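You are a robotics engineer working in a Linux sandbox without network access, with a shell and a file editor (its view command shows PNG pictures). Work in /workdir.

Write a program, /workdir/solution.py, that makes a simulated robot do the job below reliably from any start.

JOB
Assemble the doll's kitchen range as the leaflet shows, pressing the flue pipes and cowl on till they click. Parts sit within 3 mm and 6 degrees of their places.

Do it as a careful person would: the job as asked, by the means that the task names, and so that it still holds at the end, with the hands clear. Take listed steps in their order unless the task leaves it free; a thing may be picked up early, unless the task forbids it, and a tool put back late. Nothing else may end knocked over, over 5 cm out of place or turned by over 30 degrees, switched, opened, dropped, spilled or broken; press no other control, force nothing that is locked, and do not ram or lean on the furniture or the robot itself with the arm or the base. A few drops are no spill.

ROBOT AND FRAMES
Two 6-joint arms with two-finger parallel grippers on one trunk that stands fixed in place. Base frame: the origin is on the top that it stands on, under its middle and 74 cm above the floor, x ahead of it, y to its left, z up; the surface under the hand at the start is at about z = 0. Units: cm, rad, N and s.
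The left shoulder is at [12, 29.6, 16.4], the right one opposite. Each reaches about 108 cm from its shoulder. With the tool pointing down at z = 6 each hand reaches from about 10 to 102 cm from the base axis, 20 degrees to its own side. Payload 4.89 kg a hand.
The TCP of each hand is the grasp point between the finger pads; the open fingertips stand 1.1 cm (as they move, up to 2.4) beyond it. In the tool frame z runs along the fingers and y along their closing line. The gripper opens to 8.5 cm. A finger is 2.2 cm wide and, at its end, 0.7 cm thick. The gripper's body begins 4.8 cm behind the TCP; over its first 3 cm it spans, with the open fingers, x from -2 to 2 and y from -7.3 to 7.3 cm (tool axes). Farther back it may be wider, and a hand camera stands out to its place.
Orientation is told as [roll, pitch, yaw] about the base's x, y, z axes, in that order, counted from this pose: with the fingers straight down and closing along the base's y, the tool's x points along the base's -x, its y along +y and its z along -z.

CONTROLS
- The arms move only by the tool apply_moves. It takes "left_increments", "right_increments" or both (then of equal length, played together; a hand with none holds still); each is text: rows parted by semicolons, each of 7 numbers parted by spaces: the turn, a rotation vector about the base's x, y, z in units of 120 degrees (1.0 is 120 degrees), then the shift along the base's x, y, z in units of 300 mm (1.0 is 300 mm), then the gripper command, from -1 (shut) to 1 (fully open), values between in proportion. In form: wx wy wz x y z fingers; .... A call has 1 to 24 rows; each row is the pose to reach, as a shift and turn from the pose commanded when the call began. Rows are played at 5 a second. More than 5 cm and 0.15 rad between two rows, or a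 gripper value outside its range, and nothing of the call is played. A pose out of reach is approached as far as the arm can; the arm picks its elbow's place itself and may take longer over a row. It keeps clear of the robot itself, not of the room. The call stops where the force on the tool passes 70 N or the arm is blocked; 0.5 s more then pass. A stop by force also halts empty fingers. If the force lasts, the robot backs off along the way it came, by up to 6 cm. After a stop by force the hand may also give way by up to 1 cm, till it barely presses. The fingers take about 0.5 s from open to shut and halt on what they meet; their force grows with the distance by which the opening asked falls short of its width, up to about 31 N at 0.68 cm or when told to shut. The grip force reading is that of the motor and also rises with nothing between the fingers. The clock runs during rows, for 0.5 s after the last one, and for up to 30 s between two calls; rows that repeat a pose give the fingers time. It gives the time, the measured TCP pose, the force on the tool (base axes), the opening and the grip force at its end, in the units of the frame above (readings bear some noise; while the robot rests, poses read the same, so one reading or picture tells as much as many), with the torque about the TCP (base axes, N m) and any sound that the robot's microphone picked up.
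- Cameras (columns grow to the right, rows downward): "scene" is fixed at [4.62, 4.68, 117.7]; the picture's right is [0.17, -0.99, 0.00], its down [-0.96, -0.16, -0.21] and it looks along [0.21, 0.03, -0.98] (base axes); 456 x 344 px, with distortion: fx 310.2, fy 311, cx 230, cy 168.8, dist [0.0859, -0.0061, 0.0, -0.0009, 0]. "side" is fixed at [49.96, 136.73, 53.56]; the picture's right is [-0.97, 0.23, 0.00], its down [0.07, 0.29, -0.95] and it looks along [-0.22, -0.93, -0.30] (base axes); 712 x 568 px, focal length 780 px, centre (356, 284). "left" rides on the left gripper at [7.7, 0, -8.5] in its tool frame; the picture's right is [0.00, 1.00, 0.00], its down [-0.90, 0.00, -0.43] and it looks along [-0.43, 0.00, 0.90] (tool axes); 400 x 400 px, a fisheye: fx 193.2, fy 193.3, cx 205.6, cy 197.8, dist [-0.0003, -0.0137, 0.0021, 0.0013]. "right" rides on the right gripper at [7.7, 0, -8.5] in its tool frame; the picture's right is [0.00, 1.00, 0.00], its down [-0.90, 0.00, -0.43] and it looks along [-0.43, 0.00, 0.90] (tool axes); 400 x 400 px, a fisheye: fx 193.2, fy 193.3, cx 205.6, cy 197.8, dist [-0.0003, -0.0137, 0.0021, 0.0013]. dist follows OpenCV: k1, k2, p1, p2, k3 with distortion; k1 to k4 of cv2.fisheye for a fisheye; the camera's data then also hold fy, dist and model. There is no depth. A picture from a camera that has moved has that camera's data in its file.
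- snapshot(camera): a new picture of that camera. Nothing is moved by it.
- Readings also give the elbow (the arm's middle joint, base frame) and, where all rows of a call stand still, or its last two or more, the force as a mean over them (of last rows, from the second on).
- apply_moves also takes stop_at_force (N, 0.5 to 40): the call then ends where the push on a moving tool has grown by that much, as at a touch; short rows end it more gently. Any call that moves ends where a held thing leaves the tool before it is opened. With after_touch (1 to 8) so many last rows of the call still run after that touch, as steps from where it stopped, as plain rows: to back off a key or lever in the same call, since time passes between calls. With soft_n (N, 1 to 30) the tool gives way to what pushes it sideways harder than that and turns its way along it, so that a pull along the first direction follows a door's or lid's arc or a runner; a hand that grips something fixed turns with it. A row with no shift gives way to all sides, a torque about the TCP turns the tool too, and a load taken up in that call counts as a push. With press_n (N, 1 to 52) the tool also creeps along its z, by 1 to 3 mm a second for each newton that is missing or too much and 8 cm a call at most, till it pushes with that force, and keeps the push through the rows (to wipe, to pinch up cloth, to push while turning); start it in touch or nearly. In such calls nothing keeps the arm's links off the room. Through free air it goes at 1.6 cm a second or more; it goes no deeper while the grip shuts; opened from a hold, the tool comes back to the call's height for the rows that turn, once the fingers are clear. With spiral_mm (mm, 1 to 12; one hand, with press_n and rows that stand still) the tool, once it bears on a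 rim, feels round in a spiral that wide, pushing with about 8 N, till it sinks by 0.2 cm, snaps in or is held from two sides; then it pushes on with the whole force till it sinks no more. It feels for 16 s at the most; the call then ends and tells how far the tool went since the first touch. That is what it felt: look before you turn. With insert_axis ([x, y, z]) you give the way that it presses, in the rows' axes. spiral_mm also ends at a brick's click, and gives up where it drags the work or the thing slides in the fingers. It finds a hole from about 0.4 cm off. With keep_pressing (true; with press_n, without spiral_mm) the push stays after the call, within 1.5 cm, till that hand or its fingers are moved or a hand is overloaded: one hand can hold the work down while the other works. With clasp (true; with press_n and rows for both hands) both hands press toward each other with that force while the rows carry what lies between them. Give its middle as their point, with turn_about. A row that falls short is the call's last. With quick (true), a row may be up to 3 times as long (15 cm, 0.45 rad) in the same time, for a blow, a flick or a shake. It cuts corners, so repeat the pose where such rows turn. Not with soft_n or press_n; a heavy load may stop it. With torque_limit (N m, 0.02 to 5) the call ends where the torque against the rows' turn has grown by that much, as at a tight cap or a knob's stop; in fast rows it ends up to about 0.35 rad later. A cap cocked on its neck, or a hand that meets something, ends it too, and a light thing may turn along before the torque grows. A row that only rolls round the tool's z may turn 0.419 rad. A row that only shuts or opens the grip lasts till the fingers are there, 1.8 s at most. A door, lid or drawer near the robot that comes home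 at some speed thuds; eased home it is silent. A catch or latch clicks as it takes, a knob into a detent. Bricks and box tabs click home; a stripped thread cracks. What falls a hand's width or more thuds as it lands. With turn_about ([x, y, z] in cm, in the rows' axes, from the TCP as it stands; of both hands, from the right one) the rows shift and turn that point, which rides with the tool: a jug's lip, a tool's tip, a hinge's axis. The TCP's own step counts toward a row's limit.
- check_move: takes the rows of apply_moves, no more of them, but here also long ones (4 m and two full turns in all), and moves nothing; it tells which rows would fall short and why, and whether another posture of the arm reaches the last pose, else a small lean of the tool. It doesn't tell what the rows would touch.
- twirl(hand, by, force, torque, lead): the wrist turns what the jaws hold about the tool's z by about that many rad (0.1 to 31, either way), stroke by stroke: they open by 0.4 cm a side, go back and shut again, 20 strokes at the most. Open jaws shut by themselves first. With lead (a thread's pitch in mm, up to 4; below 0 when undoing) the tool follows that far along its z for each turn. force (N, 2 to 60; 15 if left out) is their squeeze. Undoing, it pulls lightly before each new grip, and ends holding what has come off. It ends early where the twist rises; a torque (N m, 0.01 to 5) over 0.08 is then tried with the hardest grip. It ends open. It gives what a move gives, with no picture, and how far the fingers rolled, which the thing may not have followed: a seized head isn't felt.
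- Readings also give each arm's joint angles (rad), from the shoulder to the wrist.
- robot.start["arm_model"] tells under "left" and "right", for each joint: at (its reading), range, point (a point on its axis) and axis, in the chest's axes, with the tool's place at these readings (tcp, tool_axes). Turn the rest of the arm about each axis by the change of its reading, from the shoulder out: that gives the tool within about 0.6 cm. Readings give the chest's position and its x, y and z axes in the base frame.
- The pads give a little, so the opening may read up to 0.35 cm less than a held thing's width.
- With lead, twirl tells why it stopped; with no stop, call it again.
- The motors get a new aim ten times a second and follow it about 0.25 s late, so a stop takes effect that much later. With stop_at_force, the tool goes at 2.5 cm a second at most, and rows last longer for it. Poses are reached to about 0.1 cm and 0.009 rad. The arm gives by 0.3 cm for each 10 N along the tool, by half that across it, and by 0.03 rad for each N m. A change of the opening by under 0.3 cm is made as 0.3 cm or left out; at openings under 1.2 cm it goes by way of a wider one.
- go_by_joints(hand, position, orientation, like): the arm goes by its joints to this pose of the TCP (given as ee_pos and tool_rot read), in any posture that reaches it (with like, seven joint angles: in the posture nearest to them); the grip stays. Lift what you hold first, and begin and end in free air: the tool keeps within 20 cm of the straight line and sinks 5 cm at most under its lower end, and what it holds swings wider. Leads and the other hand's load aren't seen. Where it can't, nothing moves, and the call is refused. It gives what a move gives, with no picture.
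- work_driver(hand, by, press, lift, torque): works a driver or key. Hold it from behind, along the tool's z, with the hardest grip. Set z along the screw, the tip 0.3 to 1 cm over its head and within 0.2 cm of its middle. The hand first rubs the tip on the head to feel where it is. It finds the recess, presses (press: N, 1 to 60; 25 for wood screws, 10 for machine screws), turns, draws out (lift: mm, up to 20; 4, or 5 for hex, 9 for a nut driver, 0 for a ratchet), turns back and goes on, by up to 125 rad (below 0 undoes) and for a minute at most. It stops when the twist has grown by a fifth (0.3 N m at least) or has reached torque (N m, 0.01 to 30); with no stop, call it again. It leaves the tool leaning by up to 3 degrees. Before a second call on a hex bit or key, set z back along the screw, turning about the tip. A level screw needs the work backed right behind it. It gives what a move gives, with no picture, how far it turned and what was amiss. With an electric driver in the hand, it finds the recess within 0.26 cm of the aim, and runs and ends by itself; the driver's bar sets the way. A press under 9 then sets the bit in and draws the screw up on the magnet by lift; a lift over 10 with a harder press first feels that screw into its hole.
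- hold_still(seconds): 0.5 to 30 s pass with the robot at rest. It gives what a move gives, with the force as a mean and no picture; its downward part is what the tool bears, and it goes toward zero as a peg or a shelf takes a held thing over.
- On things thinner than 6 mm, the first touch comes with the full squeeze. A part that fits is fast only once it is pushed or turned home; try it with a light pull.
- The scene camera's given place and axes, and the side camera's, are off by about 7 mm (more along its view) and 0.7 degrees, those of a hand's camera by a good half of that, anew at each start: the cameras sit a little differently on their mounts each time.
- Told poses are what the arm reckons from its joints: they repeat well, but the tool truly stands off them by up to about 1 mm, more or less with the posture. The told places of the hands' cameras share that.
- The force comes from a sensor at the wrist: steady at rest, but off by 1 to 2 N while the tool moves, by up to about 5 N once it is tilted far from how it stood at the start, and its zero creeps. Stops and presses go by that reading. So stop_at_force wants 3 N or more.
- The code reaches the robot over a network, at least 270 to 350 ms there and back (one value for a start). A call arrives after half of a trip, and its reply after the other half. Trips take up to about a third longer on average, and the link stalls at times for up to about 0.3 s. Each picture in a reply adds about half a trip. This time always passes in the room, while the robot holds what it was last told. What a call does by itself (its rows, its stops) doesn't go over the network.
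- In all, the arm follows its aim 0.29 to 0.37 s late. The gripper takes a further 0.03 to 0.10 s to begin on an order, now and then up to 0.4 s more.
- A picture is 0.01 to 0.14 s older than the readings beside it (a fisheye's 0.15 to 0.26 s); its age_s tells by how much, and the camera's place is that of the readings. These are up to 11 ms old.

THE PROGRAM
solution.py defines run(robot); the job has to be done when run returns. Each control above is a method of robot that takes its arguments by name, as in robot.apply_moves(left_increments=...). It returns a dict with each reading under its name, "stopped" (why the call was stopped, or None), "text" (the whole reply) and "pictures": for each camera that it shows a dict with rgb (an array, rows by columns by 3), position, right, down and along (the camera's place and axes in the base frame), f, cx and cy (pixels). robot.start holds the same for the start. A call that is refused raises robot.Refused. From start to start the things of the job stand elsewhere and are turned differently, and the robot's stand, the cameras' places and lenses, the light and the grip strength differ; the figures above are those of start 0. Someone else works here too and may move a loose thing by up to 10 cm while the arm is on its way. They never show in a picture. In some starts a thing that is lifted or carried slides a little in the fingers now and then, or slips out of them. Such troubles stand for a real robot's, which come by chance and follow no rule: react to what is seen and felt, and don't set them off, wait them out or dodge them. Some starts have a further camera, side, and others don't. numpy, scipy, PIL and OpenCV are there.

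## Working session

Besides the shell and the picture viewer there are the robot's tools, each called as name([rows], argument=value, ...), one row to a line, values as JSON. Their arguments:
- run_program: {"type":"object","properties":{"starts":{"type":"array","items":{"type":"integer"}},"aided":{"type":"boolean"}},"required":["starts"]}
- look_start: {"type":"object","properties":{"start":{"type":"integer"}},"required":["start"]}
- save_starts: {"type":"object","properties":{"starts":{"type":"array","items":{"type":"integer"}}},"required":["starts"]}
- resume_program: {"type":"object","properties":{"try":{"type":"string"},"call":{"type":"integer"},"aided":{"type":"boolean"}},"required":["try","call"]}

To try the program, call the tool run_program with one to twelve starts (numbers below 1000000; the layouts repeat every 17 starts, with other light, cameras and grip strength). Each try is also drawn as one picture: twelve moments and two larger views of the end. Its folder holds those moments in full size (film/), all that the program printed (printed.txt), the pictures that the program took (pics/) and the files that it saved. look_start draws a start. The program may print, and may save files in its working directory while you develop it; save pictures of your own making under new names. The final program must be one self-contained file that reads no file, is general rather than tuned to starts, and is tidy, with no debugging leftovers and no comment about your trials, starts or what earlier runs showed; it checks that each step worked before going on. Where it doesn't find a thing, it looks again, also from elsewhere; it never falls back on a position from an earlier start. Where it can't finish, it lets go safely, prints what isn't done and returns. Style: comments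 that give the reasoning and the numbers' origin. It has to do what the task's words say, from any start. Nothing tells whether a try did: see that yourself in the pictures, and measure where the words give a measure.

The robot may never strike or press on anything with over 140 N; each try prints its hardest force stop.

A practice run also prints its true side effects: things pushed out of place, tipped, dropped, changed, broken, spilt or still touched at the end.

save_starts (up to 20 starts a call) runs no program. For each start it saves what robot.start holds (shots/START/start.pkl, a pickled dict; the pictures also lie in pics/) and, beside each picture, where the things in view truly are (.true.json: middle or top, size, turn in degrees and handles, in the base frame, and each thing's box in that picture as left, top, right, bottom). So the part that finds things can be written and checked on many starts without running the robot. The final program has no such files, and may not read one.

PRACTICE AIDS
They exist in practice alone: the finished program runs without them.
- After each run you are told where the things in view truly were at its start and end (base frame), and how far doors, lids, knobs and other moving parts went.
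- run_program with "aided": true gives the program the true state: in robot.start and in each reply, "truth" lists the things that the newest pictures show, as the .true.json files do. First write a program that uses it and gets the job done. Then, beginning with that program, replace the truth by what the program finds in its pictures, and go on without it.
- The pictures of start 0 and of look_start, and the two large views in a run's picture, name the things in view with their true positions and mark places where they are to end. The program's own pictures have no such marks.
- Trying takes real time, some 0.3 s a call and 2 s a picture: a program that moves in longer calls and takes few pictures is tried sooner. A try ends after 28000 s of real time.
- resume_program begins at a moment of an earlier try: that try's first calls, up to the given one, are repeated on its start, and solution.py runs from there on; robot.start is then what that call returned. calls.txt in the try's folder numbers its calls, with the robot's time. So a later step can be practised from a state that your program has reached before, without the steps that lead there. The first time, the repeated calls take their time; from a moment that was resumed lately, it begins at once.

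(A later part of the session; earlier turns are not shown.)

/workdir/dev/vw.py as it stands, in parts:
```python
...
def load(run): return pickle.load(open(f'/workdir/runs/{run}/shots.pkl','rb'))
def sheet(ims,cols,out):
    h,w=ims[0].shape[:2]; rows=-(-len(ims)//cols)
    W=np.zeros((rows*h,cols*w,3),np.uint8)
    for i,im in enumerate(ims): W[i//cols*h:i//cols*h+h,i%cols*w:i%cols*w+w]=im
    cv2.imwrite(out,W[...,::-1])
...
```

```bash
cd /workdir && cat dev/kin0.py dev/mv0.py dev/meas.py dev/rng.py dev/prt.py; cat /tmp/p1.py
```

```text
class Kinematics:
    """Closed-form kinematics of one arm, in the posture that it starts in.

    The link lengths are those of robot.start["arm_model"]."""

    UPPER, FORE, OFFSET, WRIST, TOOL = 42.5, 39.2, 13.4, 10.0, 24.2
    SHOULDER = 13.8

    def __init__(self, name, start):
        model = start["arm_model"][name]
        self.side = 1.0 if name == "right" else -1.0
        self.base = np.array(start["chest position"]) + model["point"][0]
        self.limits = np.delete(np.array(model["range"]), 2, axis=0)
        self.limits[4] = 0.25, np.pi - 0.25

    def chain(self, q):
        s = self.side
        ahead = np.array([np.cos(q[0]), s * np.sin(q[0]), 0])
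        across = s * np.array([-ahead[1], ahead[0], 0])

        def leaning(a):
            return np.sin(a) * ahead + np.cos(a) * Z

        elbow = self.base + self.UPPER * leaning(q[1])
        wrist1 = elbow + self.FORE * leaning(q[1] + q[2])
        link = leaning(q[1] + q[2] - q[3] + np.pi / 2)
        wrist2 = wrist1 + self.OFFSET * across
        wrist3 = wrist2 + self.WRIST * link
        z = np.sin(q[4]) * leaning(q[1] + q[2] - q[3] + np.pi) + np.cos(q[4]) * across
        x = turn(s * q[5] * z) @ -link
        tool = pose(wrist3 + self.TOOL * z, np.column_stack([x, np.cross(z, x), z]))
        return tool, across, elbow, wrist1, wrist2, wrist3

    def forward(self, q):
        return self.chain(q)[0]

    def solve(self, tool, margin=0.04):
        s, z = self.side, tool[:3, 2]
        wrist3 = tool[:3, 3] - self.TOOL * z - self.base
        radius = np.hypot(wrist3[0], wrist3[1])
        if radius < self.OFFSET + 1:
            return None
        heading = np.arctan2(wrist3[1], wrist3[0]) - s * np.arcsin(self.OFFSET / radius)
        ahead = np.array([np.cos(heading), np.sin(heading), 0])
        across = s * np.array([-ahead[1], ahead[0], 0])
        link = s * unit(np.cross(z, across))
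        wrist1 = wrist3 - self.WRIST * link
        out, up = wrist1 @ ahead, wrist1[2]
        cosine = (out ** 2 + up ** 2 - self.UPPER ** 2 - self.FORE ** 2) / (2 * self.UPPER * self.FORE)
        if abs(cosine) > 0.97:
            return None
        bend = np.arccos(cosine)
        lean = np.arctan2(out, up) - np.arctan2(self.FORE * np.sin(bend), self.UPPER + self.FORE * cosine)
        pitch = lean + bend + np.pi / 2 - np.arctan2(link @ ahead, link[2])
        pitch = (pitch - self.limits[3, 0]) % (2 * np.pi) + self.limits[3, 0]
        roll = s * np.arctan2(np.cross(-link, tool[:3, 0]) @ z, -link @ tool[:3, 0])
        q = np.array([s * heading, lean, bend, pitch, np.arccos(np.clip(z @ across, -1, 1)), roll])
        inside = np.all((q > self.limits[:, 0] + margin) & (q < self.limits[:, 1] - margin))
        return q if inside else None
import pickle, time
MOUNT=pose([7.68,0,-8.45],np.array([[0,1,0],[-.9028,0,-.43],[-.43,0,.9028]]).T)
def line(a,b,n): return np.linspace(np.array(a,float),np.array(b,float),n)
def hand_balls(opening):
    h=opening/2; fz=-7.75+np.sqrt(5.749**2-(h-.57)**2); out=[]
    def add(P,r): out.extend([list(p)+[r] for p in P])
    for s in(-1,1):
        for x in(-.75,0,.75): add(line([x,s*(h+.38),fz+.7],[x,s*(h+.38),fz+4.07],7),.42)
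        for x in(-1.35,0,1.35): add(line([x,s*1.32,-7.75],[x,s*(h+.75),fz],6),.65)
        for x in(-.8,.8):
            add(line([x,s*(h+.75),fz],[x,s*(h+2.55),fz-.65],3),.6)
            add(line([x,s*(h+2.55),fz-.65],[x,s*(5.5+h*.17),-6.35-h*.55],5),.65)
    add([[0,0,-10],[0,0,-12],[0,0,-14]],3.9); add([[-4.3,0,-8],[-4.3,0,-10]],2.)
    add([[8.2,0,-9.6]],2.1); add([[5.5,0,-10.8]],.9)
    return np.array(out)
def arm_balls(k,q):
    T,ac,E,W1,W2,W3=k.chain(q); B=k.base; z=T[:3,2]; a5=(W3-W2)/10
    parts=[(B-14*Z,B+2*Z,3,6.5),(B+4*ac,B+15.8*ac,3,6.),(B+13.8*ac,E+13.8*ac,9,5.),(E+2*ac,E+15*ac,3,5.7),(E,W1,10,4.3),(W1-2*ac,W1+12*ac,4,4.2),(W2-a5,W3,3,4.2),(W3-2*z,W3+9*z,4,4.2)]
    return T,np.vstack([np.column_stack([line(a,b,n),np.full(n,r)]) for a,b,n,r in parts])
def box_dist(box,P):
    T,half=box; d=np.abs((P-T[:3,3])@T[:3,:3])-half
    return np.linalg.norm(np.maximum(d,0),axis=1)+np.minimum(d.max(1),0)
POLE=np.vstack([np.column_stack([line([0,0,2],[0,0,10],3),np.full(3,6.)]),np.column_stack([line([0,0,12],[-22,0,100],20),np.full(20,3.)])])
def bb(A,B): return (np.linalg.norm(A[:,None,:3]-B[None,:,:3],axis=2)-A[:,None,3]-B[None,:,3]).min()
class Ex:
    def __init__(s,robot):
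        s.r=robot; s.last=robot.start; s.k={h:Kinematics(h,robot.start) for h in('left','right')}
        s.g={'left':1.,'right':1.}; s.shots=[]; s.truth={}; s.see(robot.start); s.skip=set()
    def see(s,r):
        for t in r.get('truth') or []: s.truth[t['name']]=t
    def boxes(s):
        out=[(pose([30,0,-5]),np.array([200,200,5.]))]
        yb=s.truth['beige project board']['centre'][1]
        out.append((pose([33.5,yb,0]),np.array([16,39,.9])))
        out.append((pose([24.25,yb,1]),np.array([5.25,9,1.])))
        out.append((pose([24.6,yb,5]),np.array([3.2,6.5,4.3])))
        out.append((pose([90,0,0]),np.array([15,200,200.])))
        L=s.truth['range leaflet']['centre']
        out.append((pose([L[0]+3,L[1],L[2]-2.2],about(Y,36)),np.array([4,22,17.])))
        for n,t in s.truth.items():
            if n in('range leaflet','beige project board','range body') or n in s.skip: continue
            c=np.array(t['centre']); sz=np.array(t['size'])/2
            if t['tilt']>10: sz=np.array([sz.max(),sz.max(),t['foot_top_z'][1]-c[2]])
            out.append((pose(c,about(Z,t['yaw'])),sz))
        return out
    def T(s,h): return pose(s.last[h+'_ee_pos'],Rotation.from_euler('xyz',s.last[h+'_tool_rot']).as_matrix()@DOWN)
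    def q(s,h): return np.delete(s.last[h+'_joint angles'],2)
    def clear(s,h,q,boxes,other,hb):
        T,A=arm_balls(s.k[h],q); H=np.column_stack([apply(T,hb[:,:3]),hb[:,3]])
        M=np.vstack([A[6:],H])
        room=min((box_dist(b,M[:,:3])-M[:,3]).min() for b in boxes)
        rob=min(bb(M,other),bb(M,POLE),bb(np.vstack([A[-7:],H]),A[:15]),bb(H,A[18:27]))
        return room,rob
    def ctx(s,h):
        o='left' if h=='right' else 'right'
        T,A=arm_balls(s.k[o],s.q(o)); hb=hand_balls(8.5)[::3]
        return s.boxes(),np.vstack([A,np.column_stack([apply(T,hb[:,:3]),hb[:,3]+.5])]),hand_balls((s.g[h]+1)*4.25)
    def ok(s,h,T,m=.6,ctx=None):
        q=s.k[h].solve(T)
        if q is None: return False
        a,b=s.clear(h,q,*(ctx or s.ctx(h))); return a>m and b>2.5
    def seg(s,a,b):
        d,w=gap(a,b); n=int(max(1,np.ceil(d/4.6),np.ceil(w/8))); return [between(a,b,i/n) for i in range(1,n+1)]
    def plan(s,h,T):
        k=s.k[h]; T0=s.T(h); ctx=s.ctx(h)
        if not s.ok(h,T,ctx=ctx): return None
        for up in(0,4,8,14,22,30):
            lo=min(T0[2,3],T[2,3])+up
            A=shifted(T0,Z*max(0,lo-T0[2,3])); Bb=shifted(T,Z*max(0,lo-T[2,3]))
            qa,qb=k.solve(A,-.1),k.solve(Bb)
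            if qa is None or qb is None: continue
            qs=np.linspace(qa,qb,200); Ts=[k.forward(q) for q in qs]
            path=s.seg(T0,A) if up else []; cur=A
            for i in range(1,200):
                d,w=gap(cur,Ts[min(i+1,199)])
                if d>4.6 or w>8: path.append(Ts[i]); cur=Ts[i]
            path+=s.seg(cur,Bb)
            if gap(Bb,T)[0]>.01: path+=s.seg(Bb,T)
            full=[T0]+path; good=True
            for a,b in zip(full,full[1:]):
                for t in(between(a,b,.5),b):
                    q=k.solve(t,0)
                    if q is None: good=False;break
                    c=s.clear(h,q,*ctx)
                    if c[0]<.5 or c[1]<1.5: good=False;break
                if not good: break
            if good: return path
    def txt(s,T0,path,g):
        return '; '.join(' '.join('%.5f'%v for v in [*(turn_vector(t[:3,:3]@T0[:3,:3].T)/np.radians(120)),*((t[:3,3]-T0[:3,3])/30),g]) for t in path)
    def play(s,h,path,**kw):
        T0=s.T(h)
        for i in range(0,len(path),24):
            s.last=s.r.apply_moves(**{h+'_increments':s.txt(T0,path[i:i+24],s.g[h])},**kw); s.see(s.last)
            T0=path[min(i+23,len(path)-1)]
            if s.last['stopped']: break
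        d,w=gap(s.T(h),path[-1])
        if d>.3 or w>1 or s.last['stopped']: print('short',h,np.round(path[-1][:3,3],1),round(d,2),round(w,1),s.last['stopped'],[l[50:] for l in s.last['text'].split('\n') if 'reach' in l])
        return d<.5
    def go(s,h,T):
        p=s.plan(h,T)
        if p is None: return False
        return s.play(h,p+[T])
    def grip(s,h,g): s.g[h]=g; s.play(h,[s.T(h)])
    def snap(s,h,tag=''):
        r=s.r.snapshot(camera=h); s.see(r)
        p=dict(r['pictures'][h]); p['tag']=tag; p['hand']=h; p['truth']=dict(s.truth)
        p['read']={k:v for k,v in s.last.items() if k not in('pictures','truth')}
        s.shots.append(p); return p
    def view(s,h,target,az,el,dists,tag,offs=(0,15,30,42),rolls=(0,25,-25,50,-50,90,-90,180)):
        # camera at azimuth az (direction from the target to the camera), elevation el
        d=np.array([np.cos(np.radians(el))*np.cos(np.radians(az)),np.cos(np.radians(el))*np.sin(np.radians(az)),np.sin(np.radians(el))])
        ctx=s.ctx(h)
        for dist in dists:
            for off in offs:
                for roll in rolls:
                    x=np.array([-np.sin(np.radians(az)),np.cos(np.radians(az)),0])*-1
                    Rc=np.column_stack([x,np.cross(-d,x),-d])@about(Z,roll)@about(X,-off)
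                    T=pose(np.array(target)+d*dist,Rc)@inverse(MOUNT)
                    if s.ok(h,T,ctx=ctx) and s.go(h,T):
                        s.snap(h,f'{tag} az{az} el{el} d{dist}'); return True
        print('no view',tag,az,el)
    def park(s,h):
        q=np.array([-.75,-.2,1.7,1.5,np.pi/2,0]) if h=='left' else np.array([-.45,-.2,1.7,1.5,np.pi/2,0])
        if not s.go(h,s.k[h].forward(q)): print('no park')
    def save(s): pickle.dump(s.shots,open('shots.pkl','wb'))
# offline measuring tool: fits model dimensions, hand-eye and per-view offsets to edges
import sys,pickle; sys.path.insert(0,'/workdir/dev')
exec(open('/workdir/src/10_maths.py').read()); exec(open('/workdir/src/20_shapes.py').read())
from vw import load,sheet
MOUNT=pose([7.68,0,-8.45],np.array([[0,1,0],[-.9028,0,-.43],[-.43,0,.9028]]).T)
def nudge(x): return pose(x[:3],turn(x[3:6]))
class Pic:
    def __init__(s,d):
        s.d=d; s.rgb=d['rgb']; s.f=np.array([d['f'],d['fy']]); s.c=np.array([d['cx'],d['cy']]); s.k=d['dist']; s.hand=d['hand']
        U,_,V=np.linalg.svd(np.column_stack([d['right'],d['down'],d['along']])); s.told=pose(d['position'],U@V)
        s.im=cv2.GaussianBlur(s.rgb.astype(np.float32),(0,0),.6)
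    def px(s,c):
        r=np.hypot(c[:,0],c[:,1]); t=np.arctan2(r,c[:,2]); k=s.k; t2=t*t
        return c[:,:2]*(t*(1+t2*(k[0]+t2*(k[1]+t2*(k[2]+t2*k[3]))))/np.maximum(r,1e-9))[:,None]*s.f+s.c
    def rays(s,uv):
        m=(uv-s.c)/s.f; d=np.linalg.norm(m,axis=1); t=d.copy(); k=s.k
        for _ in range(4): t2=t*t; t=d/(1+t2*(k[0]+t2*(k[1]+t2*(k[2]+t2*k[3]))))
        return np.column_stack([m*(np.sin(t)/np.maximum(d,1e-9))[:,None],np.cos(t)])
def outline(pic,shape,rel,mask=None,off=.6):
    eye=inverse(rel)[:3,3]; P,T=shape.edges(eye); idx=np.arange(len(P))
    uv=pic.px(apply(rel,P)); t=pic.px(apply(rel,P+.01*T))-uv; n=unit(t)[:,::-1]*[1,-1]
    ok=(np.linalg.norm(uv-pic.c,axis=1)<200)&(uv>5).all(1)&(uv<394).all(1)
    if mask is not None: ok&=~mask[np.clip(uv[:,1],0,399).astype(int),np.clip(uv[:,0],0,399).astype(int)]
    idx=idx[ok]
    if not len(idx): return idx,uv[idx],n[idx],np.zeros(0,bool)
    D=np.linalg.norm(P[idx]-eye,axis=1); d,_=shape.cast(eye,(P[idx]-eye)/D[:,None])
    idx=idx[(d>D-.03)&(np.abs(shape.distance(P[idx]))<.02)]
    if not len(idx): return idx,uv[idx],n[idx],np.zeros(0,bool)
    side=[]
    for s in(-off,off):
        r=pic.rays(uv[idx]+s*n[idx])@rel[:3,:3]; d,m=shape.cast(eye,r); hit=np.isfinite(d); d=np.where(hit,d,100)
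        side.append((d,np.where(hit,shape.paints[m],'-'),shape.normals(eye+r*d[:,None],m)))
    a,b=side; strong=a[1]!=b[1]
    weak=(a[1]!='-')&(((a[2]*b[2]).sum(1)<.8)|(np.abs(a[0]-b[0])>.5))
    k=strong|weak
    return idx[k],uv[idx[k]],n[idx[k]],strong[k]
def search(pic,uv,n,R):
    s=np.arange(-R-1,R+1.01,.5); t=n[:,::-1]*[1,-1]; pr=0
    for w in(-1.2,0,1.2):
        m=(uv[:,None]+s[None,:,None]*n[:,None]+w*t[:,None]).astype(np.float32)
        pr=pr+cv2.remap(pic.im,m[...,0],m[...,1],cv2.INTER_CUBIC)/3
    g=np.linalg.norm(pr[:,2:]-pr[:,:-2],axis=2); s=s[1:-1]
    pk=(g[:,1:-1]>=g[:,2:])&(g[:,1:-1]>=g[:,:-2])
    sc=pk*g[:,1:-1]**.7*np.exp(-.5*(s[1:-1]/(R*.6))**2); j=sc.argmax(1)+1; i=np.arange(len(uv))
    a,b,c=g[i,j-1],g[i,j],g[i,j+1]
    return s[j]+.25*np.clip((a-c)/np.minimum(a-2*b+c,-1e-6),-1,1),np.where(sc.max(1)>0,b,0)
_gm={}
def gmask(pic):
    if pic.hand not in _gm:
        S=[s for s in load('004_start0')[7:] if s['hand']==pic.hand]
        m=np.percentile(np.array([s['rgb'].max(2) for s in S]),75,axis=0)<95
        m[:225]=False; _gm[pic.hand]=cv2.dilate(m.astype(np.uint8),np.ones((7,7)))>0
    return _gm[pic.hand]
def fitall(items,par,free,sched,vsig=(.04,.002),quiet=False,mask=gmask,extra=None):
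    """items: (pic, make(par)->shape, place(par)->pose or None for tool frame, key). par dict; free {name:sigma}. hand-eye: par['he_<hand>i']"""
    names=list(free); x0=np.array([par[k] for k in names],float); sig=np.array([free[k] for k in names]); x=x0.copy()
    pics=list({id(i[0]):i[0] for i in items}.values())
    for p in pics:
        if not hasattr(p,'v'): p.v=np.zeros(6)
    def P(x): return {**par,**dict(zip(names,x))}
    for R in sched:
        p0=P(x); cache={}
        def shp(mk,p,j):
            key=(id(mk),j)
            if key not in cache:
                if j>=0 and names[j] not in used[id(mk)]: return cache[(id(mk),-1)]
                cache[key]=mk(p)
            return cache[key]
        used={}
        for it in items:
            class Spy(dict):
                def __getitem__(s,k): s.u.add(k); return dict.__getitem__(s,k)
            if id(it[1]) not in used: sp=Spy(p0); sp.u=set(); cache[(id(it[1]),-1)]=it[1](sp); used[id(it[1])]=sp.u
        n=len(x)+6*len(pics); H=np.zeros((n,n)); g=np.zeros(n); res=[]
        for pic,mk,pl in items:
            sh=shp(mk,p0,-1); r0=rel(pic,pl,p0); idx,uv,nn,strong=outline(pic,sh,r0,mask(pic) if (mask and pl) else None)
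            if R>3: idx,uv,nn,strong=idx[strong],uv[strong],nn[strong],strong[strong]
            if len(idx)<5: continue
            e,st=search(pic,uv,nn,R); w=st**2/(st**2+8**2)/(1+(e/(R*.25))**2)**2/.3**2*.3
            eye=inverse(r0)[:3,3]; P0=sh.edges(eye)[0]; J=np.zeros((len(idx),n))
            for j in range(len(x)):
                xx=x.copy(); xx[j]+=1e-5; p=P(xx); s2=shp(mk,p,j); r2=rel(pic,pl,p)
                if s2 is sh and (r2==r0).all(): continue
                P2=P0 if s2 is sh else s2.edges(eye)[0]
                if len(P2)==len(P0): J[:,j]=((pic.px(apply(r2,P2[idx]))-uv)*nn).sum(1)/1e-5
            if pl:
                o=len(x)+6*[id(p) for p in pics].index(id(pic))
                for j in range(6):
                    pic.v[j]+=1e-5; J[:,o+j]=((pic.px(apply(rel(pic,pl,p0),P0[idx]))-uv)*nn).sum(1)/1e-5; pic.v[j]-=1e-5
            H+=J.T@(J*w[:,None]); g+=J.T@(w*e); res.append(np.abs(e[st>8]))
        if extra:
            e=-extra(p0); J=np.zeros((len(e),n))
            for j in range(len(x)): xx=x.copy(); xx[j]+=1e-5; J[:,j]=(extra(P(xx))+e)/1e-5
            H+=J.T@J; g+=J.T@e
        s=np.concatenate([sig]+[np.repeat(vsig,3)]*len(pics)); cur=np.concatenate([x-x0]+[p.v for p in pics])
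        Hh=H+np.diag(1/s**2); d=np.linalg.solve(Hh,g-cur/s**2); x+=d[:len(x)]
        for i,p in enumerate(pics): p.v+=d[len(x)+6*i:len(x)+6*i+6]
    sd=np.sqrt(np.diag(np.linalg.inv(Hh)))
    if not quiet: print('med res %.2f'%np.median(np.concatenate(res)),' '.join('%s=%.3f%s'%(k,v,'' if e<.012 else '(%.2f)'%e) for k,v,e in zip(names,x,sd)))
    return P(x)
def he(p,hand): return nudge(np.array([p.get('he_%s%d'%(hand[0],i),0) for i in range(6)]))
def rel(pic,pl,p):
    if pl is None: return inverse(MOUNT@he(p,pic.hand))
    return inverse(pic.told@nudge(getattr(pic,'v',np.zeros(6)))@he(p,pic.hand))@pl(p)
def draw(pic,shape,r,size=600,gam=.6,pad=8,mask=None):
    idx,uv,n,st=outline(pic,shape,r,mask)
    lo=uv.min(0)-pad; hi=uv.max(0)+pad; c=(lo+hi)/2; z=size/(hi-lo).max()
    M=np.array([[-z,0,size/2+z*c[0]],[0,-z,size/2+z*c[1]]])
    im=cv2.warpAffine((255*(pic.rgb/255.)**gam).astype(np.uint8),M,(size,size),flags=cv2.INTER_CUBIC)
    for p,s in zip(uv@M[:,:2].T+M[:,2],st): cv2.circle(im,(int(p[0]*4),int(p[1]*4)),4,(255,0,0) if s else (255,255,0),-1,cv2.LINE_AA,2)
    return im

def holes3(p,w):
    a=np.arcsin((w/2-.57)/5.749)+p['ga']
    return np.array([[p['gx'],s*(p['gy']+l*np.sin(a)),p['gz']+l*np.cos(a)] for s in(-1,1) for l in(p['gl1'],p['gl2'])])
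G0=dict(ga=0,gx=1.95,gy=1.32,gz=-7.75,gl1=1.655,gl2=2.515)
def findholes(pic,uv,R=12):
    g=pic.rgb.astype(np.float32).mean(2); bg=cv2.medianBlur(g.astype(np.uint8),13).astype(np.float32)
    d=(bg-cv2.GaussianBlur(g,(0,0),.8))/(bg+3); dog=(cv2.GaussianBlur(g,(0,0),3.5)-cv2.GaussianBlur(g,(0,0),1.5))/(bg+3); dog[bg>75]=0
    best=None
    for du in range(-R,R+1):
        for dv in range(-R,R+1):
            pass
    out=[]; mx=ndimage.maximum_filter(np.minimum(dog,.3),3)
    for k in(0,2):
        U=np.round(uv[k:k+2]).astype(int); sc=np.minimum(*[mx[v-R:v+R+1,u-R:u+R+1]*ndimage.minimum_filter(d>-.25,9)[v-R:v+R+1,u-R:u+R+1] for u,v in U])
        dv,du=np.unravel_index(sc.argmax(),sc.shape)
        for c in U+[du-R,dv-R]:
            c=c.astype(float)
            for _ in range(4):
                w=np.maximum(cv2.getRectSubPix(d,(9,9),tuple(c))-.15,0); c=c+np.array(ndimage.center_of_mass(w))[::-1]-4
            out.append(c)
    return np.array(out)
from meas import *
S3=[Pic(s) for s in load('003_start0')]; S4=[Pic(s) for s in load('004_start0')]
def rng(p):
    t=p['t']; w=p['w']; d=p['d']; f=p['fl']; H=p['H']; a=p['da']; b=p['db']; xf=p['xf']
    S=[Box((-6.2,4.3),(-9,9),(0,p['pz']),'p'),Box((xf,d),(-w,w),(p['z0'],f),'g'),Box((d-t,d),(-w,w),(f,H),'g')]
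    S+=[Box((xf,d),y,(f,H),'g') for y in((-w,-w+t),(w-t,w))]+[Box((xf,d),(a,b),(f,p['Hd']),'g'),Box((xf,p['g0']),(a,b),(f,p['H2']),'g')]
    for y,s in((-w+t,1),(a,-1),(b,1),(w-t,-1)):
        S+=[Box((xf,p['g0']),(y,y+s*p['lip']),(f,p['H2']),'g'),Box((p['g1'],p['g2']),(y,y+s*p['lip2']),(p['lz'] if y>a else f,p['H3']),'g')]
    S+=[Box((xf,p['sx']),(b,w-t),(p['s0'],p['s1']),'g')]
    S+=[Box((p['ax'],xf),(p['ay0'],p['ay1']),(p['z0'],f),'g')]
    S+=[Box((p['lx0'],p['lx1']),(y,y+s*p['lw']),(f,p['l1']),'k') for y,s in((b,1),(w-t,-1))]
    cx,cy,hx,hy,rt=p['rx'],p['ry'],p['rhx'],p['rhy'],p['rt']
    S+=[Box((cx+s*hx,cx+s*(hx+rt)),(cy-hy-rt,cy+hy+rt),(f,p['rz']),'k') for s in(-1,1)]
    S+=[Box((cx-hx,cx+hx),(cy+s*hy,cy+s*(hy+rt)),(f,p['rz']),'k') for s in(-1,1)]
    return Shape(S)
place=lambda p:pose([p['X'],p['Y'],.9],about(Z,p['yaw']))
from rng import *
FRONT=pose((0,0,0),about(Y,-90))   # z -> -x
def knob(x,y,z,p,k):
    return lathe([(0,p[k+'rs']),(p[k+'l0'],p[k+'rs']),(p[k+'l0'],p[k+'r']),(p[k+'l1'],p[k+'r']),(p[k+'l2'],p[k+'r2'])],'brass',pose([x,y,z])@FRONT)
def grate(p):
    a=p['a'];i=p['i']; S=[Box((s*i,s*a),(-a,a),(0,p['h']),'k') for s in(-1,1)]+[Box((-i,i),(s*i,s*a),(0,p['h']),'k') for s in(-1,1)]
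    for c in(-1,0,1):
        c=c*p['c']; S+=[Box((c-p['b'],c+p['b']),(-i,i),(0,p['f']),'k'),Box((-i,i),(c-p['b'],c+p['b']),(0,p['f']),'k')]
    return Shape(S)
def coal(p): return Shape(lathe([(0,p['r0']),(p['z1'],p['r1']),(p['z2'],p['r2']),(p['h'],p['r3'])],'k'))
def tin(p):
    a,b,c=p['a'],p['b'],p['c']; h=p['h']; H=p['H']
    return Shape([Box((-p['x'],p['x']),(-p['y'],p['y']),(0,h),'s'),Box((-a,a),(-b+c,b-c),(h,H-.1),'o'),Box((-a+c,a-c),(-b,b),(h,H-.1),'o')])
def pan(p):
    L,w,t=p['L'],p['w'],p['t']
    return Shape([Box((0,L),(-w,w),(0,p['h']),'k'),Box((-p['ft'],0),(-p['fw'],p['fw']),(p['f0'],p['f1']),'c')]+knob(-p['ft'],0,p['kz'],p,'k'),[Box((p['t0'],L-t),(-w+t,w-t),(p['fl'],3),'k')])
def door(p): return Shape([Box((-p['t'],p['t']),(-p['w'],p['w']),(0,p['h']),'c')]+knob(-p['t'],p['ky'],p['kz'],p,'k'))
def hob(p):
    z0,z1=p['z0'],p['z1']
    return Shape([Box((-p['d'],p['d']),(-p['w'],p['w']),(z0,z1),'k')]+lathe([(z1,p['pr']),(p['p1'],p['pr']),(p['p2'],p['pr2'])],'s',pose([p['px'],0,0]))+wire([[p['rx'],-p['rw'],p['rz']],[p['rx'],p['rw'],p['rz']]],p['rr'],'brass'),[Cone((-1,z1+.01),(p['hr'],p['hr']),'k',pose([p['hx'],s*p['hy'],0])) for s in(-1,0,1)])
def pipe(p):
    r,R,L=p['r'],p['R'],p['L']
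    return Shape(lathe([(0,R),(p['c0'],R),(p['c0'],r),(L-p['c1'],r),(L-p['c1'],p['R1']),(L,p['R1'])],'k')+lathe([(L,p['pr']),(L+p['p1'],p['pr']),(L+p['p2'],p['pr2'])],'s'),[Cone((-.01,1.),(p['hr'],p['hr']),'h')])
def cowl(p): return Shape(lathe([(0,p['r']),(p['z1'],p['r']),(p['z1'],p['R']),(p['z2'],p['R']),(p['h'],p['r2'])],'k'))
def pot(p):
    R=p['R'];S=lathe([(0,p['r0']),(p['z0'],p['r0']),(p['z0'],p['r1']),(p['z1'],R),(p['h'],R)],'o')
    for s in(-1,1): S+=wire([[-p['hx'],s*1.4,p['hz']],[-p['hx'],s*p['hy'],p['hz']],[p['hx'],s*p['hy'],p['hz']],[p['hx'],s*1.4,p['hz']]],.06,'brass')
    return Shape(S,[Cone((p['fl'],3),(p['ri'],p['ri']),'h')])
def lid(p): return Shape(lathe([(0,p['r0']),(p['z0'],p['r0']),(p['z0'],p['R']),(p['z1'],p['R']),(p['z2'],p['rs'])],'o')+lathe([(p['z2'],p['rs']),(p['z3'],p['rs']),(p['z3'],p['rk']),(p['z4'],p['rk']),(p['h'],p['rt'])],'k'))
def kettle(p):
    S=lathe([(0,p['r0']),(p['z0'],p['r0']),(p['z0'],p['r1']),(p['z1'],p['R']),(p['z2'],p['R2']),(p['z3'],p['r3']),(p['z4'],p['r4']),(p['z4'],.18),(p['z5'],.2)],'b')
    S+=wire([[0,-1.4,p['s0']],[0,-p['sy1'],p['s1']],[0,-p['sy2'],p['s2']]],p['sr'],'b')
    S+=wire([[0,p['ha']*np.cos(a),p['hz']+p['hb']*np.sin(a)] for a in np.linspace(0,np.pi,9)],p['hr'],'k')
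    return Shape(S)
def holder(p): return Shape([Box((-p['a'],p['a']),(-p['b'],p['b']),(0,p['h']),'w')],[Box((-p['sa'],p['sa']),(-p['sb'],p['sb']),(0,2),'h')])
def peg(p): return Shape(lathe([(0,p['r']),(p['h1'],p['r']),(p['h'],p['r2'])],'w'))
K=dict(krs=.18,kl0=.4,kr=.38,kl1=.85,kl2=1.,kr2=.25)
M={'fire grate':(grate,dict(a=2.1,i=1.8,h=1.3,c=.95,b=.2,f=.3),(42,43,44),[18.4,20.5,.9],about(Z,178)),
'glowing coal heap':(coal,dict(r0=1.55,z1=.9,r1=1.55,z2=1.3,r2=1.35,h=1.7,r3=.8),(49,50,51),[22.4,37.9,.9],np.eye(3)),
'loaf tin':(tin,dict(x=1.15,y=2.05,h=1.4,H=2.1,a=1.,b=1.85,c=.4),(59,60,61),[2.7,26.9,0],about(Z,253)),
'ash pan':(pan,dict(L=5.2,w=1.6,h=1.3,t=.3,t0=.3,ft=.3,fw=1.7,f0=0,f1=1.8,kz=.9,fl=.3,krs=.22,kl0=.5,kr=.5,kl1=1.1,kl2=1.3,kr2=.33),(45,46,47,48),np.array([28,25.9,.9])+about(Z,140)@[-1.8,0,0],about(Z,140)),
'fire door panel':(door,dict(t=.15,w=2.15,h=3.8,ky=-1.2,kz=1.9,**K),(52,53,54,55),None,None),
'oven door panel':(door,dict(t=.15,w=3.45,h=5.6,ky=-2.4,kz=2.8,**K),(56,57,58,48),[37.5,32,.9],np.eye(3)),
'hob plate':(hob,dict(d=2.9,w=6.6,z0=.5,z1=1.,pr=.45,p1=1.75,p2=2.,pr2=.3,px=2.1,hr=1.25,hx=-.7,hy=4.1,rx=-3.1,rw=6.,rz=.6,rr=.08),(22,23,24,25,119,120,121,122),[39.1,19.5,.9],np.eye(3)),
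'long flue pipe':(pipe,dict(r=.78,R=.85,R1=.82,L=5.1,c0=.7,c1=.4,pr=.45,p1=.75,p2=1.,pr2=.3,hr=.5),(29,30,31),np.array([38.9,-2.9,1.73])-3.05*about(Z,108)@X,about(Z,108)@about(Y,90)),
'brass flue pipe':(pipe,dict(r=.78,R=.85,R1=.82,L=2.7,c0=.7,c1=.4,pr=.45,p1=.75,p2=1.,pr2=.3,hr=.5),(32,137,135),np.array([34.7,-16.2,1.73])-1.85*about(Z,-26)@X,about(Z,-26)@about(Y,90)),
'flue cowl':(cowl,dict(r=.8,z1=1.2,R=1.15,z2=1.4,h=2.1,r2=.15),(33,141,142,143,144),[41.4,-13.8,.9],np.eye(3)),
'stew pot':(pot,dict(R=1.55,r0=1.15,z0=.4,r1=1.3,z1=.7,h=2.6,hx=.4,hy=1.9,hz=2.2,fl=.7,ri=1.35),(34,35,36),[23.2,-30.3,.9],about(Z,255)),
'hotplate cover':(lid,dict(r0=1.15,z0=.4,R=1.55,z1=.6,z2=.8,rs=.35,z3=1.3,rk=.6,z4=2.05,h=2.2,rt=.4),(37,38,39),[10.4,-16.1,0],np.eye(3)),
'stew pot lid':(lid,dict(r0=1.2,z0=.4,R=1.55,z1=.55,z2=.9,rs=.35,z3=1.2,rk=.5,z4=1.9,h=2.05,rt=.35),(40,41,10,16,20,145),[9.9,10.8,0],np.eye(3)),
'tiny kettle':(kettle,dict(r0=1.15,z0=.4,r1=1.3,z1=1.,R=1.6,z2=1.9,R2=1.6,z3=2.5,r3=1.3,z4=2.85,r4=.3,z5=3.15,s0=1.4,sy1=2.,s1=1.9,sy2=2.25,s2=2.55,sr=.17,ha=1.1,hz=2.6,hb=1.45,hr=.14),(26,27,28,131,132),np.array([43.6,5.9,.9])-about(Z,-128)@[.4,0,0],about(Z,-38)),
'holder1':(holder,dict(a=.9,b=2.7,h=1.2,sa=.22,sb=2.2),(45,46,48,123,119),[29.5,29,.9],np.eye(3)),
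'holder2':(holder,dict(a=.9,b=4.,h=1.2,sa=.22,sb=3.5),(56,57,58,48),[37.5,32,.9],np.eye(3)),
'peg1':(peg,dict(r=.42,h1=.7,h=.9,r2=.3),(137,138,139,140),[30,-16,.9],np.eye(3)),
'peg2':(peg,dict(r=.42,h1=.7,h=.9,r2=.3),(137,140),[30,-23,.9],np.eye(3)),
}
pic=lambda i:S4[i] if i<100 else S3[i-100]
from prt import *
base=pickle.load(open('/workdir/dev/par0.pkl','rb')); out={}; ims=[]
try: out=pickle.load(open('/tmp/parts.pkl','rb'))
except: pass
for n in sys.argv[1:]:
    n=[k for k in M if n in k][0]; mk,d,ids,c,R=M[n]; tilt=1e-4
    if n=='fire door panel':
        R=about(Z,-114)@about(Y,-18)@np.column_stack([-Z*-1,-X,Y*-1]); tilt=.05
        if np.linalg.det(R)<0: R[:,2]*=-1
        c=np.array([38.3,39.8,1.3])-R@[-.5,0,1.9]
    if 'pipe' in n: tilt=.03
    pl=lambda p:pose(np.array(c)+[p['x_'],p['y_'],p['z_']],turn([p['a_'],p['b_'],p['c_']])@R)
    par={**base,**d,**{k+'_':0 for k in 'xyzabc'}}
    big=1. if n[:3] in('hol','peg') else .2
    free=dict(x_=big,y_=big,z_=.03 if tilt<.01 else .1,a_=tilt,b_=tilt,c_=.05)
    its=[(pic(i),mk,pl) for i in ids]
    if big==1:
        best=None
        for dx in np.arange(-1.5,1.6,.25):
            for dy in np.arange(-1.5,1.6,.25):
                p={**par,'x_':dx,'y_':dy}; sc=0
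                for P,_,_ in its[:3]:
                    i_,uv,nn,st=outline(P,mk(p) if best is None else sh,rel(P,pl,p)); sh=mk(p) if best is None else sh
                    if len(uv): e,g=search(P,uv,nn,3); sc+=(np.minimum(g,15)*np.exp(-e**2/4)).mean()
                if best is None or sc>best[0]: best=(sc,p)
        par=best[1]
    par=fitall(its,par,free,[8,6,5,4],quiet=True); free.update({k:.08 for k in d})
    print(n,end=': '); par=fitall(its,par,free,[5,4,4,3,3,3,2,2]); out[n]=par
    print('    at',pl(par)[:3,3].round(2))
    ims+=[draw(P,mk(par),rel(P,pl,par),300,.6,5,gmask(P)) for P,_,_ in its[:3]]+[np.zeros((300,300,3),np.uint8)]*(3-len(its[:3]))
pickle.dump(out,open('/tmp/parts.pkl','wb')); sheet(ims,6 if len(ims)>9 else 3,'/tmp/a.png')
```

```bash
cd /workdir && sed -i 's/(32,137,135)/(32,137)/' dev/prt.py && cp /tmp/p1.py dev/p1.py && cat dev/vw.py && ./py /tmp/p1.py brass cowl 'stew pot' cover lid kettle 2>&1 | tail -20
```

```text
import pickle,sys,numpy as np,cv2
def load(run): return pickle.load(open(f'/workdir/runs/{run}/shots.pkl','rb'))
def sheet(ims,cols,out):
    h,w=ims[0].shape[:2]; rows=-(-len(ims)//cols)
    W=np.zeros((rows*h,cols*w,3),np.uint8)
    for i,im in enumerate(ims): W[i//cols*h:i//cols*h+h,i%cols*w:i%cols*w+w]=im
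    cv2.imwrite(out,W[...,::-1])
def proj(s,P,M=None):
    R=np.column_stack([s['right'],s['down'],s['along']]); c=(np.atleast_2d(P)-s['position'])@R
    r=np.hypot(c[:,0],c[:,1]); t=np.arctan2(r,c[:,2]); k=s['dist']
    d=t*(1+k[0]*t**2+k[1]*t**4+k[2]*t**6+k[3]*t**8)/np.maximum(r,1e-9)
    return np.column_stack([s['f']*c[:,0]*d+s['cx'],s['fy']*c[:,1]*d+s['cy']])
def virt(s,target,half,n=330,gam=.75):
    a=np.array(target)-s['position']; D=np.linalg.norm(a); a/=D
    up=np.array([0,0,1.]) if abs(a[2])<.93 else np.array([1.,0,0])
    r=np.cross(a,up); r/=np.linalg.norm(r); d=np.cross(a,r)
    u=np.linspace(-half,half,n); U,V=np.meshgrid(u,u)
    P=np.array(target)+U[...,None]*r+V[...,None]*d
    m=proj(s,P.reshape(-1,3)).reshape(n,n,2).astype(np.float32)
    im=cv2.remap(s['rgb'],m[...,0],m[...,1],cv2.INTER_CUBIC)
    return (255*(im/255.)**gam).astype(np.uint8)
brass flue pipe: med res 0.24 x_=-0.094(0.04) y_=-0.208(0.03) z_=0.095(0.07) a_=-0.004(0.03) b_=-0.009(0.02) c_=0.060 r=0.722 R=0.776 R1=0.791(0.01) L=2.757(0.02) c0=0.775(0.02) c1=0.338(0.02) pr=0.486 p1=0.780(0.02) p2=0.933(0.03) pr2=0.295(0.05) hr=0.500(0.08)
    at [ 32.94 -15.6    1.83]
flue cowl: med res 0.14 x_=-0.000(0.03) y_=-0.047(0.02) z_=-0.022(0.02) a_=0.000 b_=0.000 c_=-0.000(0.05) r=0.815 z1=1.208(0.01) R=1.141 z2=1.384 h=2.082(0.02) r2=0.178(0.02)
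    at [ 41.4  -13.85   0.88]
stew pot: med res 0.19 x_=0.016(0.03) y_=-0.043(0.03) z_=-0.001(0.03) a_=0.000 b_=0.000 c_=0.016 R=1.551 r0=1.070(0.03) z0=0.346(0.05) r1=1.393(0.04) z1=0.579(0.02) h=2.611(0.02) hx=0.386 hy=1.880 hz=2.189(0.02) fl=0.705(0.04) ri=1.347
    at [ 23.22 -30.34   0.9 ]
hotplate cover: med res 0.14 x_=0.012(0.03) y_=-0.026(0.03) z_=-0.033(0.03) a_=0.000 b_=0.000 c_=-0.000(0.05) r0=1.062(0.03) z0=0.418(0.02) R=1.546 z1=0.635(0.02) z2=0.727(0.03) rs=0.365(0.01) z3=1.252(0.03) rk=0.600 z4=2.029(0.02) h=2.170(0.02) rt=0.420
    at [ 10.41 -16.13  -0.03]
stew pot lid: med res 0.16 x_=0.018(0.03) y_=-0.060(0.02) z_=0.053(0.03) a_=-0.000 b_=0.000 c_=0.000(0.05) r0=1.217(0.03) z0=0.482(0.03) R=1.544 z1=0.665(0.02) z2=1.037(0.04) rs=0.302(0.04) z3=1.245(0.03) rk=0.489 z4=1.817(0.02) h=1.837(0.02) rt=0.475
    at [ 9.92 10.74  0.05]
tiny kettle: med res 0.32 x_=-0.051(0.02) y_=-0.060(0.02) z_=-0.134(0.02) a_=0.000 b_=0.000 c_=-0.004 r0=0.983(0.03) z0=0.407(0.03) r1=1.338(0.02) z1=0.960(0.03) R=1.550 z2=1.860(0.02) R2=1.559 z3=2.465(0.02) r3=1.290 z4=2.834(0.02) r4=0.256(0.03) z5=3.179(0.02) s0=1.427(0.04) sy1=2.017(0.03) s1=1.945(0.04) sy2=2.184(0.01) s2=2.558(0.02) sr=0.175 ha=1.092 hz=2.527(0.02) hb=1.509(0.02) hr=0.138
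    at [43.8   6.16  0.77]
```

View /tmp/a.png

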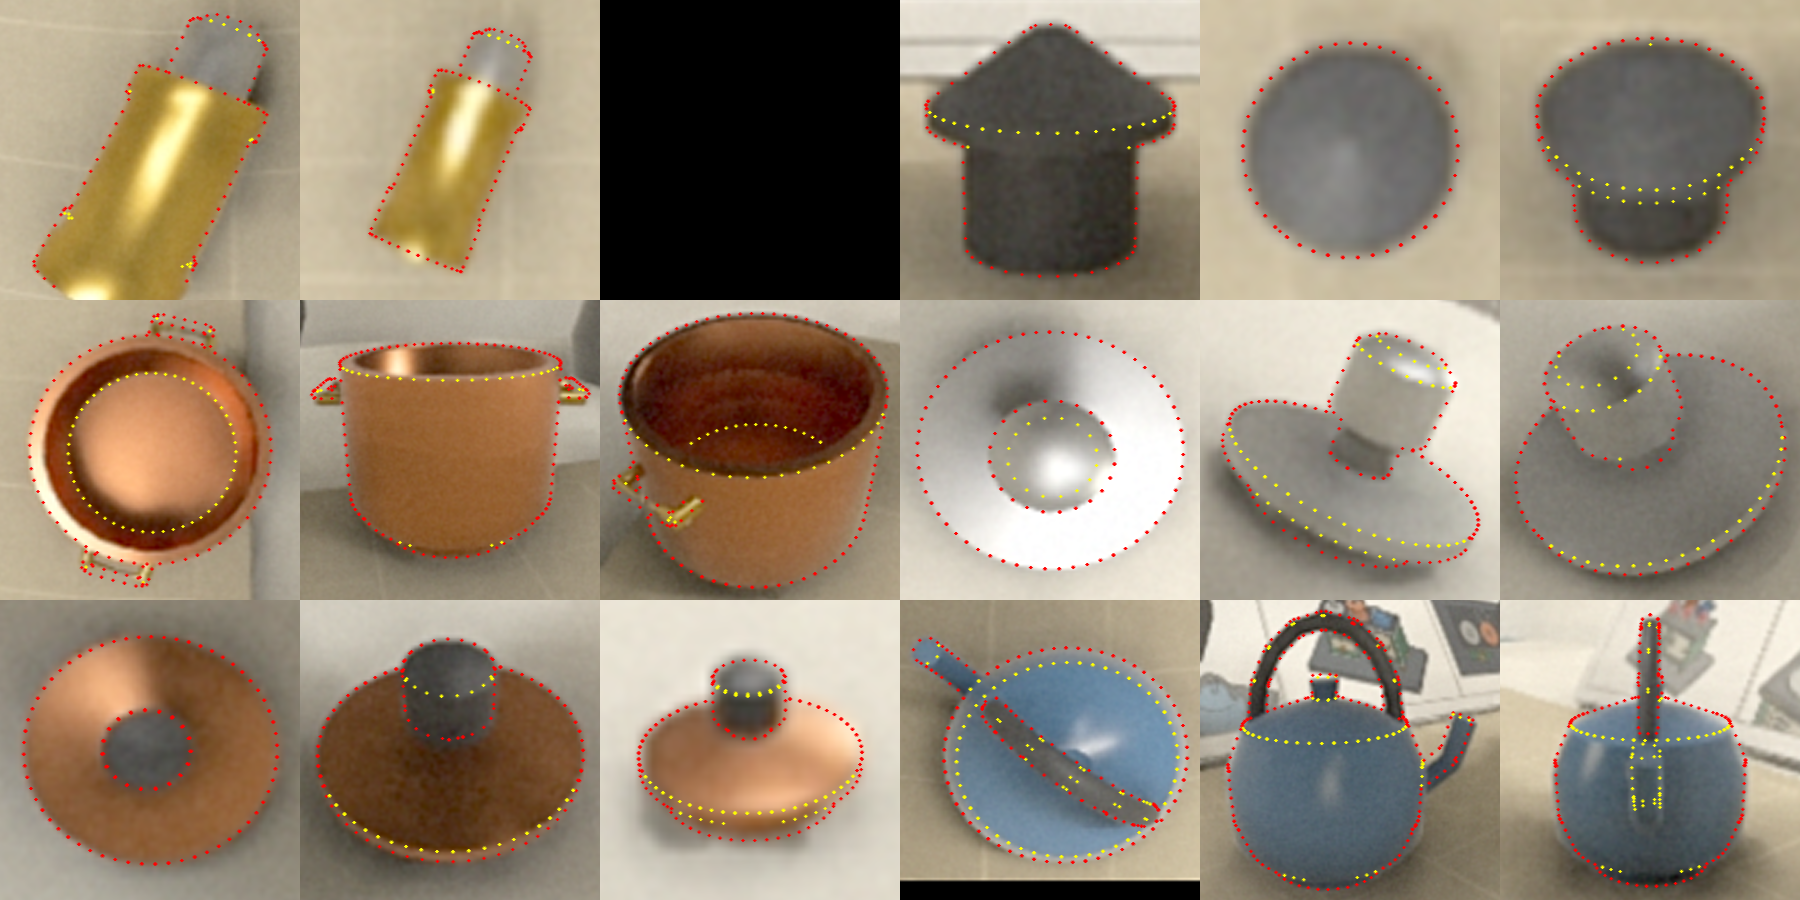

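```bash
cd /workdir && ./py /tmp/p1.py holder1 holder2 peg1 peg2 2>&1 | tail -20; cp /tmp/parts.pkl dev/parts.pkl; ls runs/002_start0/pics | head -30; python3 -c "
import json
d=json.load(open('shots/0/pics/000_scene.true.json'))
print(json.dumps(d)[:3000])"; ls shots/0/pics
```

```text
holder1: med res 0.14 x_=0.557(0.02) y_=1.096(0.03) z_=-0.023(0.02) a_=0.000 b_=0.000 c_=0.007 a=0.816 b=2.754 h=1.196(0.01) sa=0.103(0.04) sb=2.278(0.06)
    at [30.06 30.1   0.88]
holder2: med res 0.16 x_=0.005(0.02) y_=0.030(0.02) z_=0.053(0.02) a_=0.000 b_=0.000 c_=0.003 a=0.934 b=4.034(0.01) h=1.169 sa=0.218(0.02) sb=3.465(0.04)
    at [37.51 32.03  0.95]
peg1: med res 0.36 x_=-0.020(0.03) y_=0.508(0.03) z_=-0.036(0.03) a_=-0.000 b_=0.000 c_=-0.000(0.05) r=0.417 h1=0.675(0.04) h=0.838(0.03) r2=0.321
    at [ 29.98 -15.49   0.86]
peg2: med res 0.27 x_=0.061(0.04) y_=0.483(0.06) z_=-0.008(0.03) a_=-0.000 b_=0.000 c_=-0.000(0.05) r=0.419 h1=0.606(0.05) h=0.855(0.04) r2=0.291(0.02)
    at [ 30.06 -22.52   0.89]
000_left.json
000_left.png
000_right.json
000_right.png
000_scene.json
000_scene.png
000_side.json
000_side.png
002_right.json
002_right.png
004_right.json
004_right.png
007_right.json
007_right.png
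009_right.json
009_right.png
012_right.json
012_right.png
014_right.json
014_right.png
017_right.json
017_right.png
019_right.json
019_right.png
021_right.json
021_right.png
024_right.json
024_right.png
026_right.json
026_right.png
{"time_s": 0.0, "things": [{"name": "fire grate", "centre": [18.4, 20.5, 1.6], "size": [4.2, 4.2, 1.3], "yaw": 178.0, "tilt": 0, "foot_top_z": [0.9, 2.2], "box": [187, 185, 201, 198]}, {"name": "glowing coal heap", "centre": [22.4, 37.9, 1.8], "size": [3.2, 3.2, 1.7], "yaw": -165.0, "tilt": 0, "foot_top_z": [0.9, 2.6], "box": [150, 169, 155, 178]}, {"name": "loaf tin", "centre": [2.7, 26.9, 1.1], "size": [4.1, 2.3, 2.1], "yaw": 163.0, "tilt": 0, "foot_top_z": [0.0, 2.1], "box": [163, 224, 174, 237]}, {"name": "ash pan", "centre": [28.0, 25.9, 1.8], "size": [3.4, 6.8, 1.8], "yaw": 50.0, "tilt": 0, "foot_top_z": [0.9, 2.7], "box": [175, 158, 192, 174]}, {"name": "fire door panel", "centre": [38.3, 39.8, 1.3], "size": [4.3, 1.3, 3.8], "yaw": -114.0, "tilt": 90, "foot_top_z": [0.0, 2.6], "box": [147, 127, 160, 139]}, {"name": "oven door panel", "centre": [37.0, 32.0, 3.7], "size": [6.9, 1.3, 5.6], "yaw": -90.0, "tilt": 0, "foot_top_z": [0.9, 6.5], "box": [162, 133, 182, 140]}, {"name": "hob plate", "centre": [39.1, 19.5, 1.9], "size": [13.2, 5.8, 2.0], "yaw": -90.0, "tilt": 0, "foot_top_z": [0.9, 2.9], "box": [188, 130, 224, 150]}, {"name": "hotplate cover", "centre": [10.4, -16.1, 1.1], "size": [3.1, 3.1, 2.2], "yaw": 139.0, "tilt": 0, "foot_top_z": [0.0, 2.2], "box": [283, 225, 292, 234]}, {"name": "stew pot", "centre": [23.2, -30.3, 2.2], "size": [3.1, 3.1, 2.6], "yaw": 165.0, "tilt": 0, "foot_top_z": [0.9, 3.5], "box": [326, 195, 336, 206]}, {"name": "stew pot lid", "centre": [9.9, 10.8, 1.0], "size": [3.1, 3.1, 2.0], "yaw": -76.0, "tilt": 0,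 "foot_top_z": [0.0, 2.1], "box": [211, 214, 220, 222]}, {"name": "tiny kettle", "centre": [43.6, 5.9, 3.0], "size": [4.0, 3.2, 4.2], "yaw": -128.0, "tilt": 0, "foot_top_z": [0.9, 5.1], "box": [237, 129, 246, 138]}, {"name": "long flue pipe", "centre": [38.9, -2.9, 1.7], "size": [1.7, 1.7, 6.1], "yaw": -162.0, "tilt": 89, "foot_top_z": [0.6, 2.8], "box": [255, 146, 271, 152]}, {"name": "brass flue pipe", "centre": [34.7, -16.2, 1.7], "size": [1.7, 1.7, 3.7], "yaw": -116.0, "tilt": 88, "foot_top_z": [0.6, 2.9], "box": [291, 161, 300, 170]}, {"name": "flue cowl", "centre": [41.4, -13.8, 2.0], "size": [2.3, 2.3, 2.1], "yaw": -12.0, "tilt": 0, "foot_top_z": [0.9, 3.0], "box": [289, 144, 295, 150]}, {"name": "range leaflet", "centre": [61.4, 2.4, 13.3], "size": [42.0, 19.3, 26.5], "yaw": -90.0, "tilt": 0, "foot_top_z": [0.0, 26.5], "box": [202, 33, 321, 125]}, {"name": "beige project board", "centre": [33.5, 7.0, 1.1], "size": [78.0, 32.0, 2.1], "yaw": -90.0, "tilt": 0, "foot_top_z": [0.0, 2.1], "box": [137, 105, 341, 217]}]}
000_left.json
000_left.png
000_left.true.json
000_right.json
000_right.png
000_right.true.json
000_scene.json
000_scene.png
000_scene.true.json
000_side.json
000_side.png
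000_side.true.json
```

View /workdir/start0/pics/000_side.png

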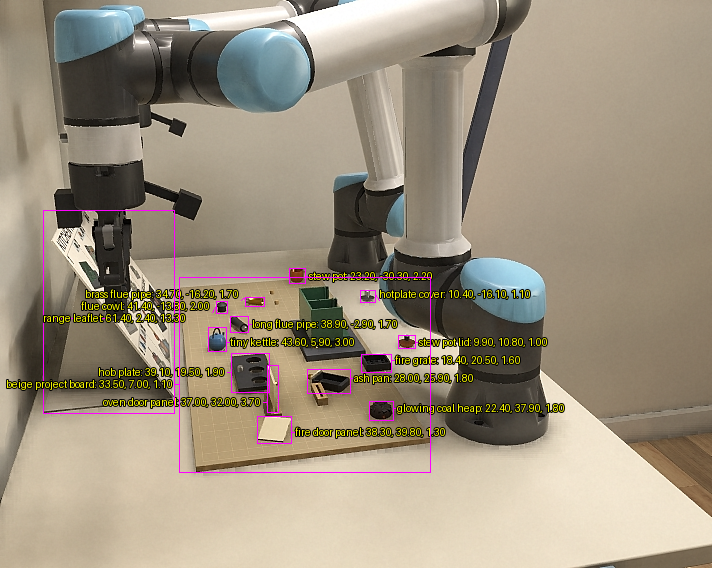

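```bash
cd /workdir && cat > /tmp/lf.py <<'E'
import pickle,json,numpy as np,cv2
from vw import *
S=load('002_start0')
sheet([s['rgb'] for s in S[:12]],6,'/tmp/a.png'); print(len(S),[np.round(s['position'],1) for s in S])
E
./py /tmp/lf.py; ls /tmp/*.png
```

```text
13 [array([32.3, -4.1, 38.4]), array([53.4, 18.3, 30.7]), array([53.2,  8.3, 30.8]), array([53.2, -2.7, 30.7]), array([ 53.3, -12.6,  30.7]), array([47.8, 18.5, 23.3]), array([47.9,  8.2, 23.4]), array([47.9, -2.5, 23.4]), array([ 47.9, -12.7,  23.3]), array([42.6, 18.4, 16.2]), array([42.7,  8.4, 16.2]), array([42.7, -2.8, 16.2]), array([ 42.7, -12.6,  16.1])]
/tmp/a.png
/tmp/b.png
/tmp/c.png
/tmp/m0.png
/tmp/m1.png
```

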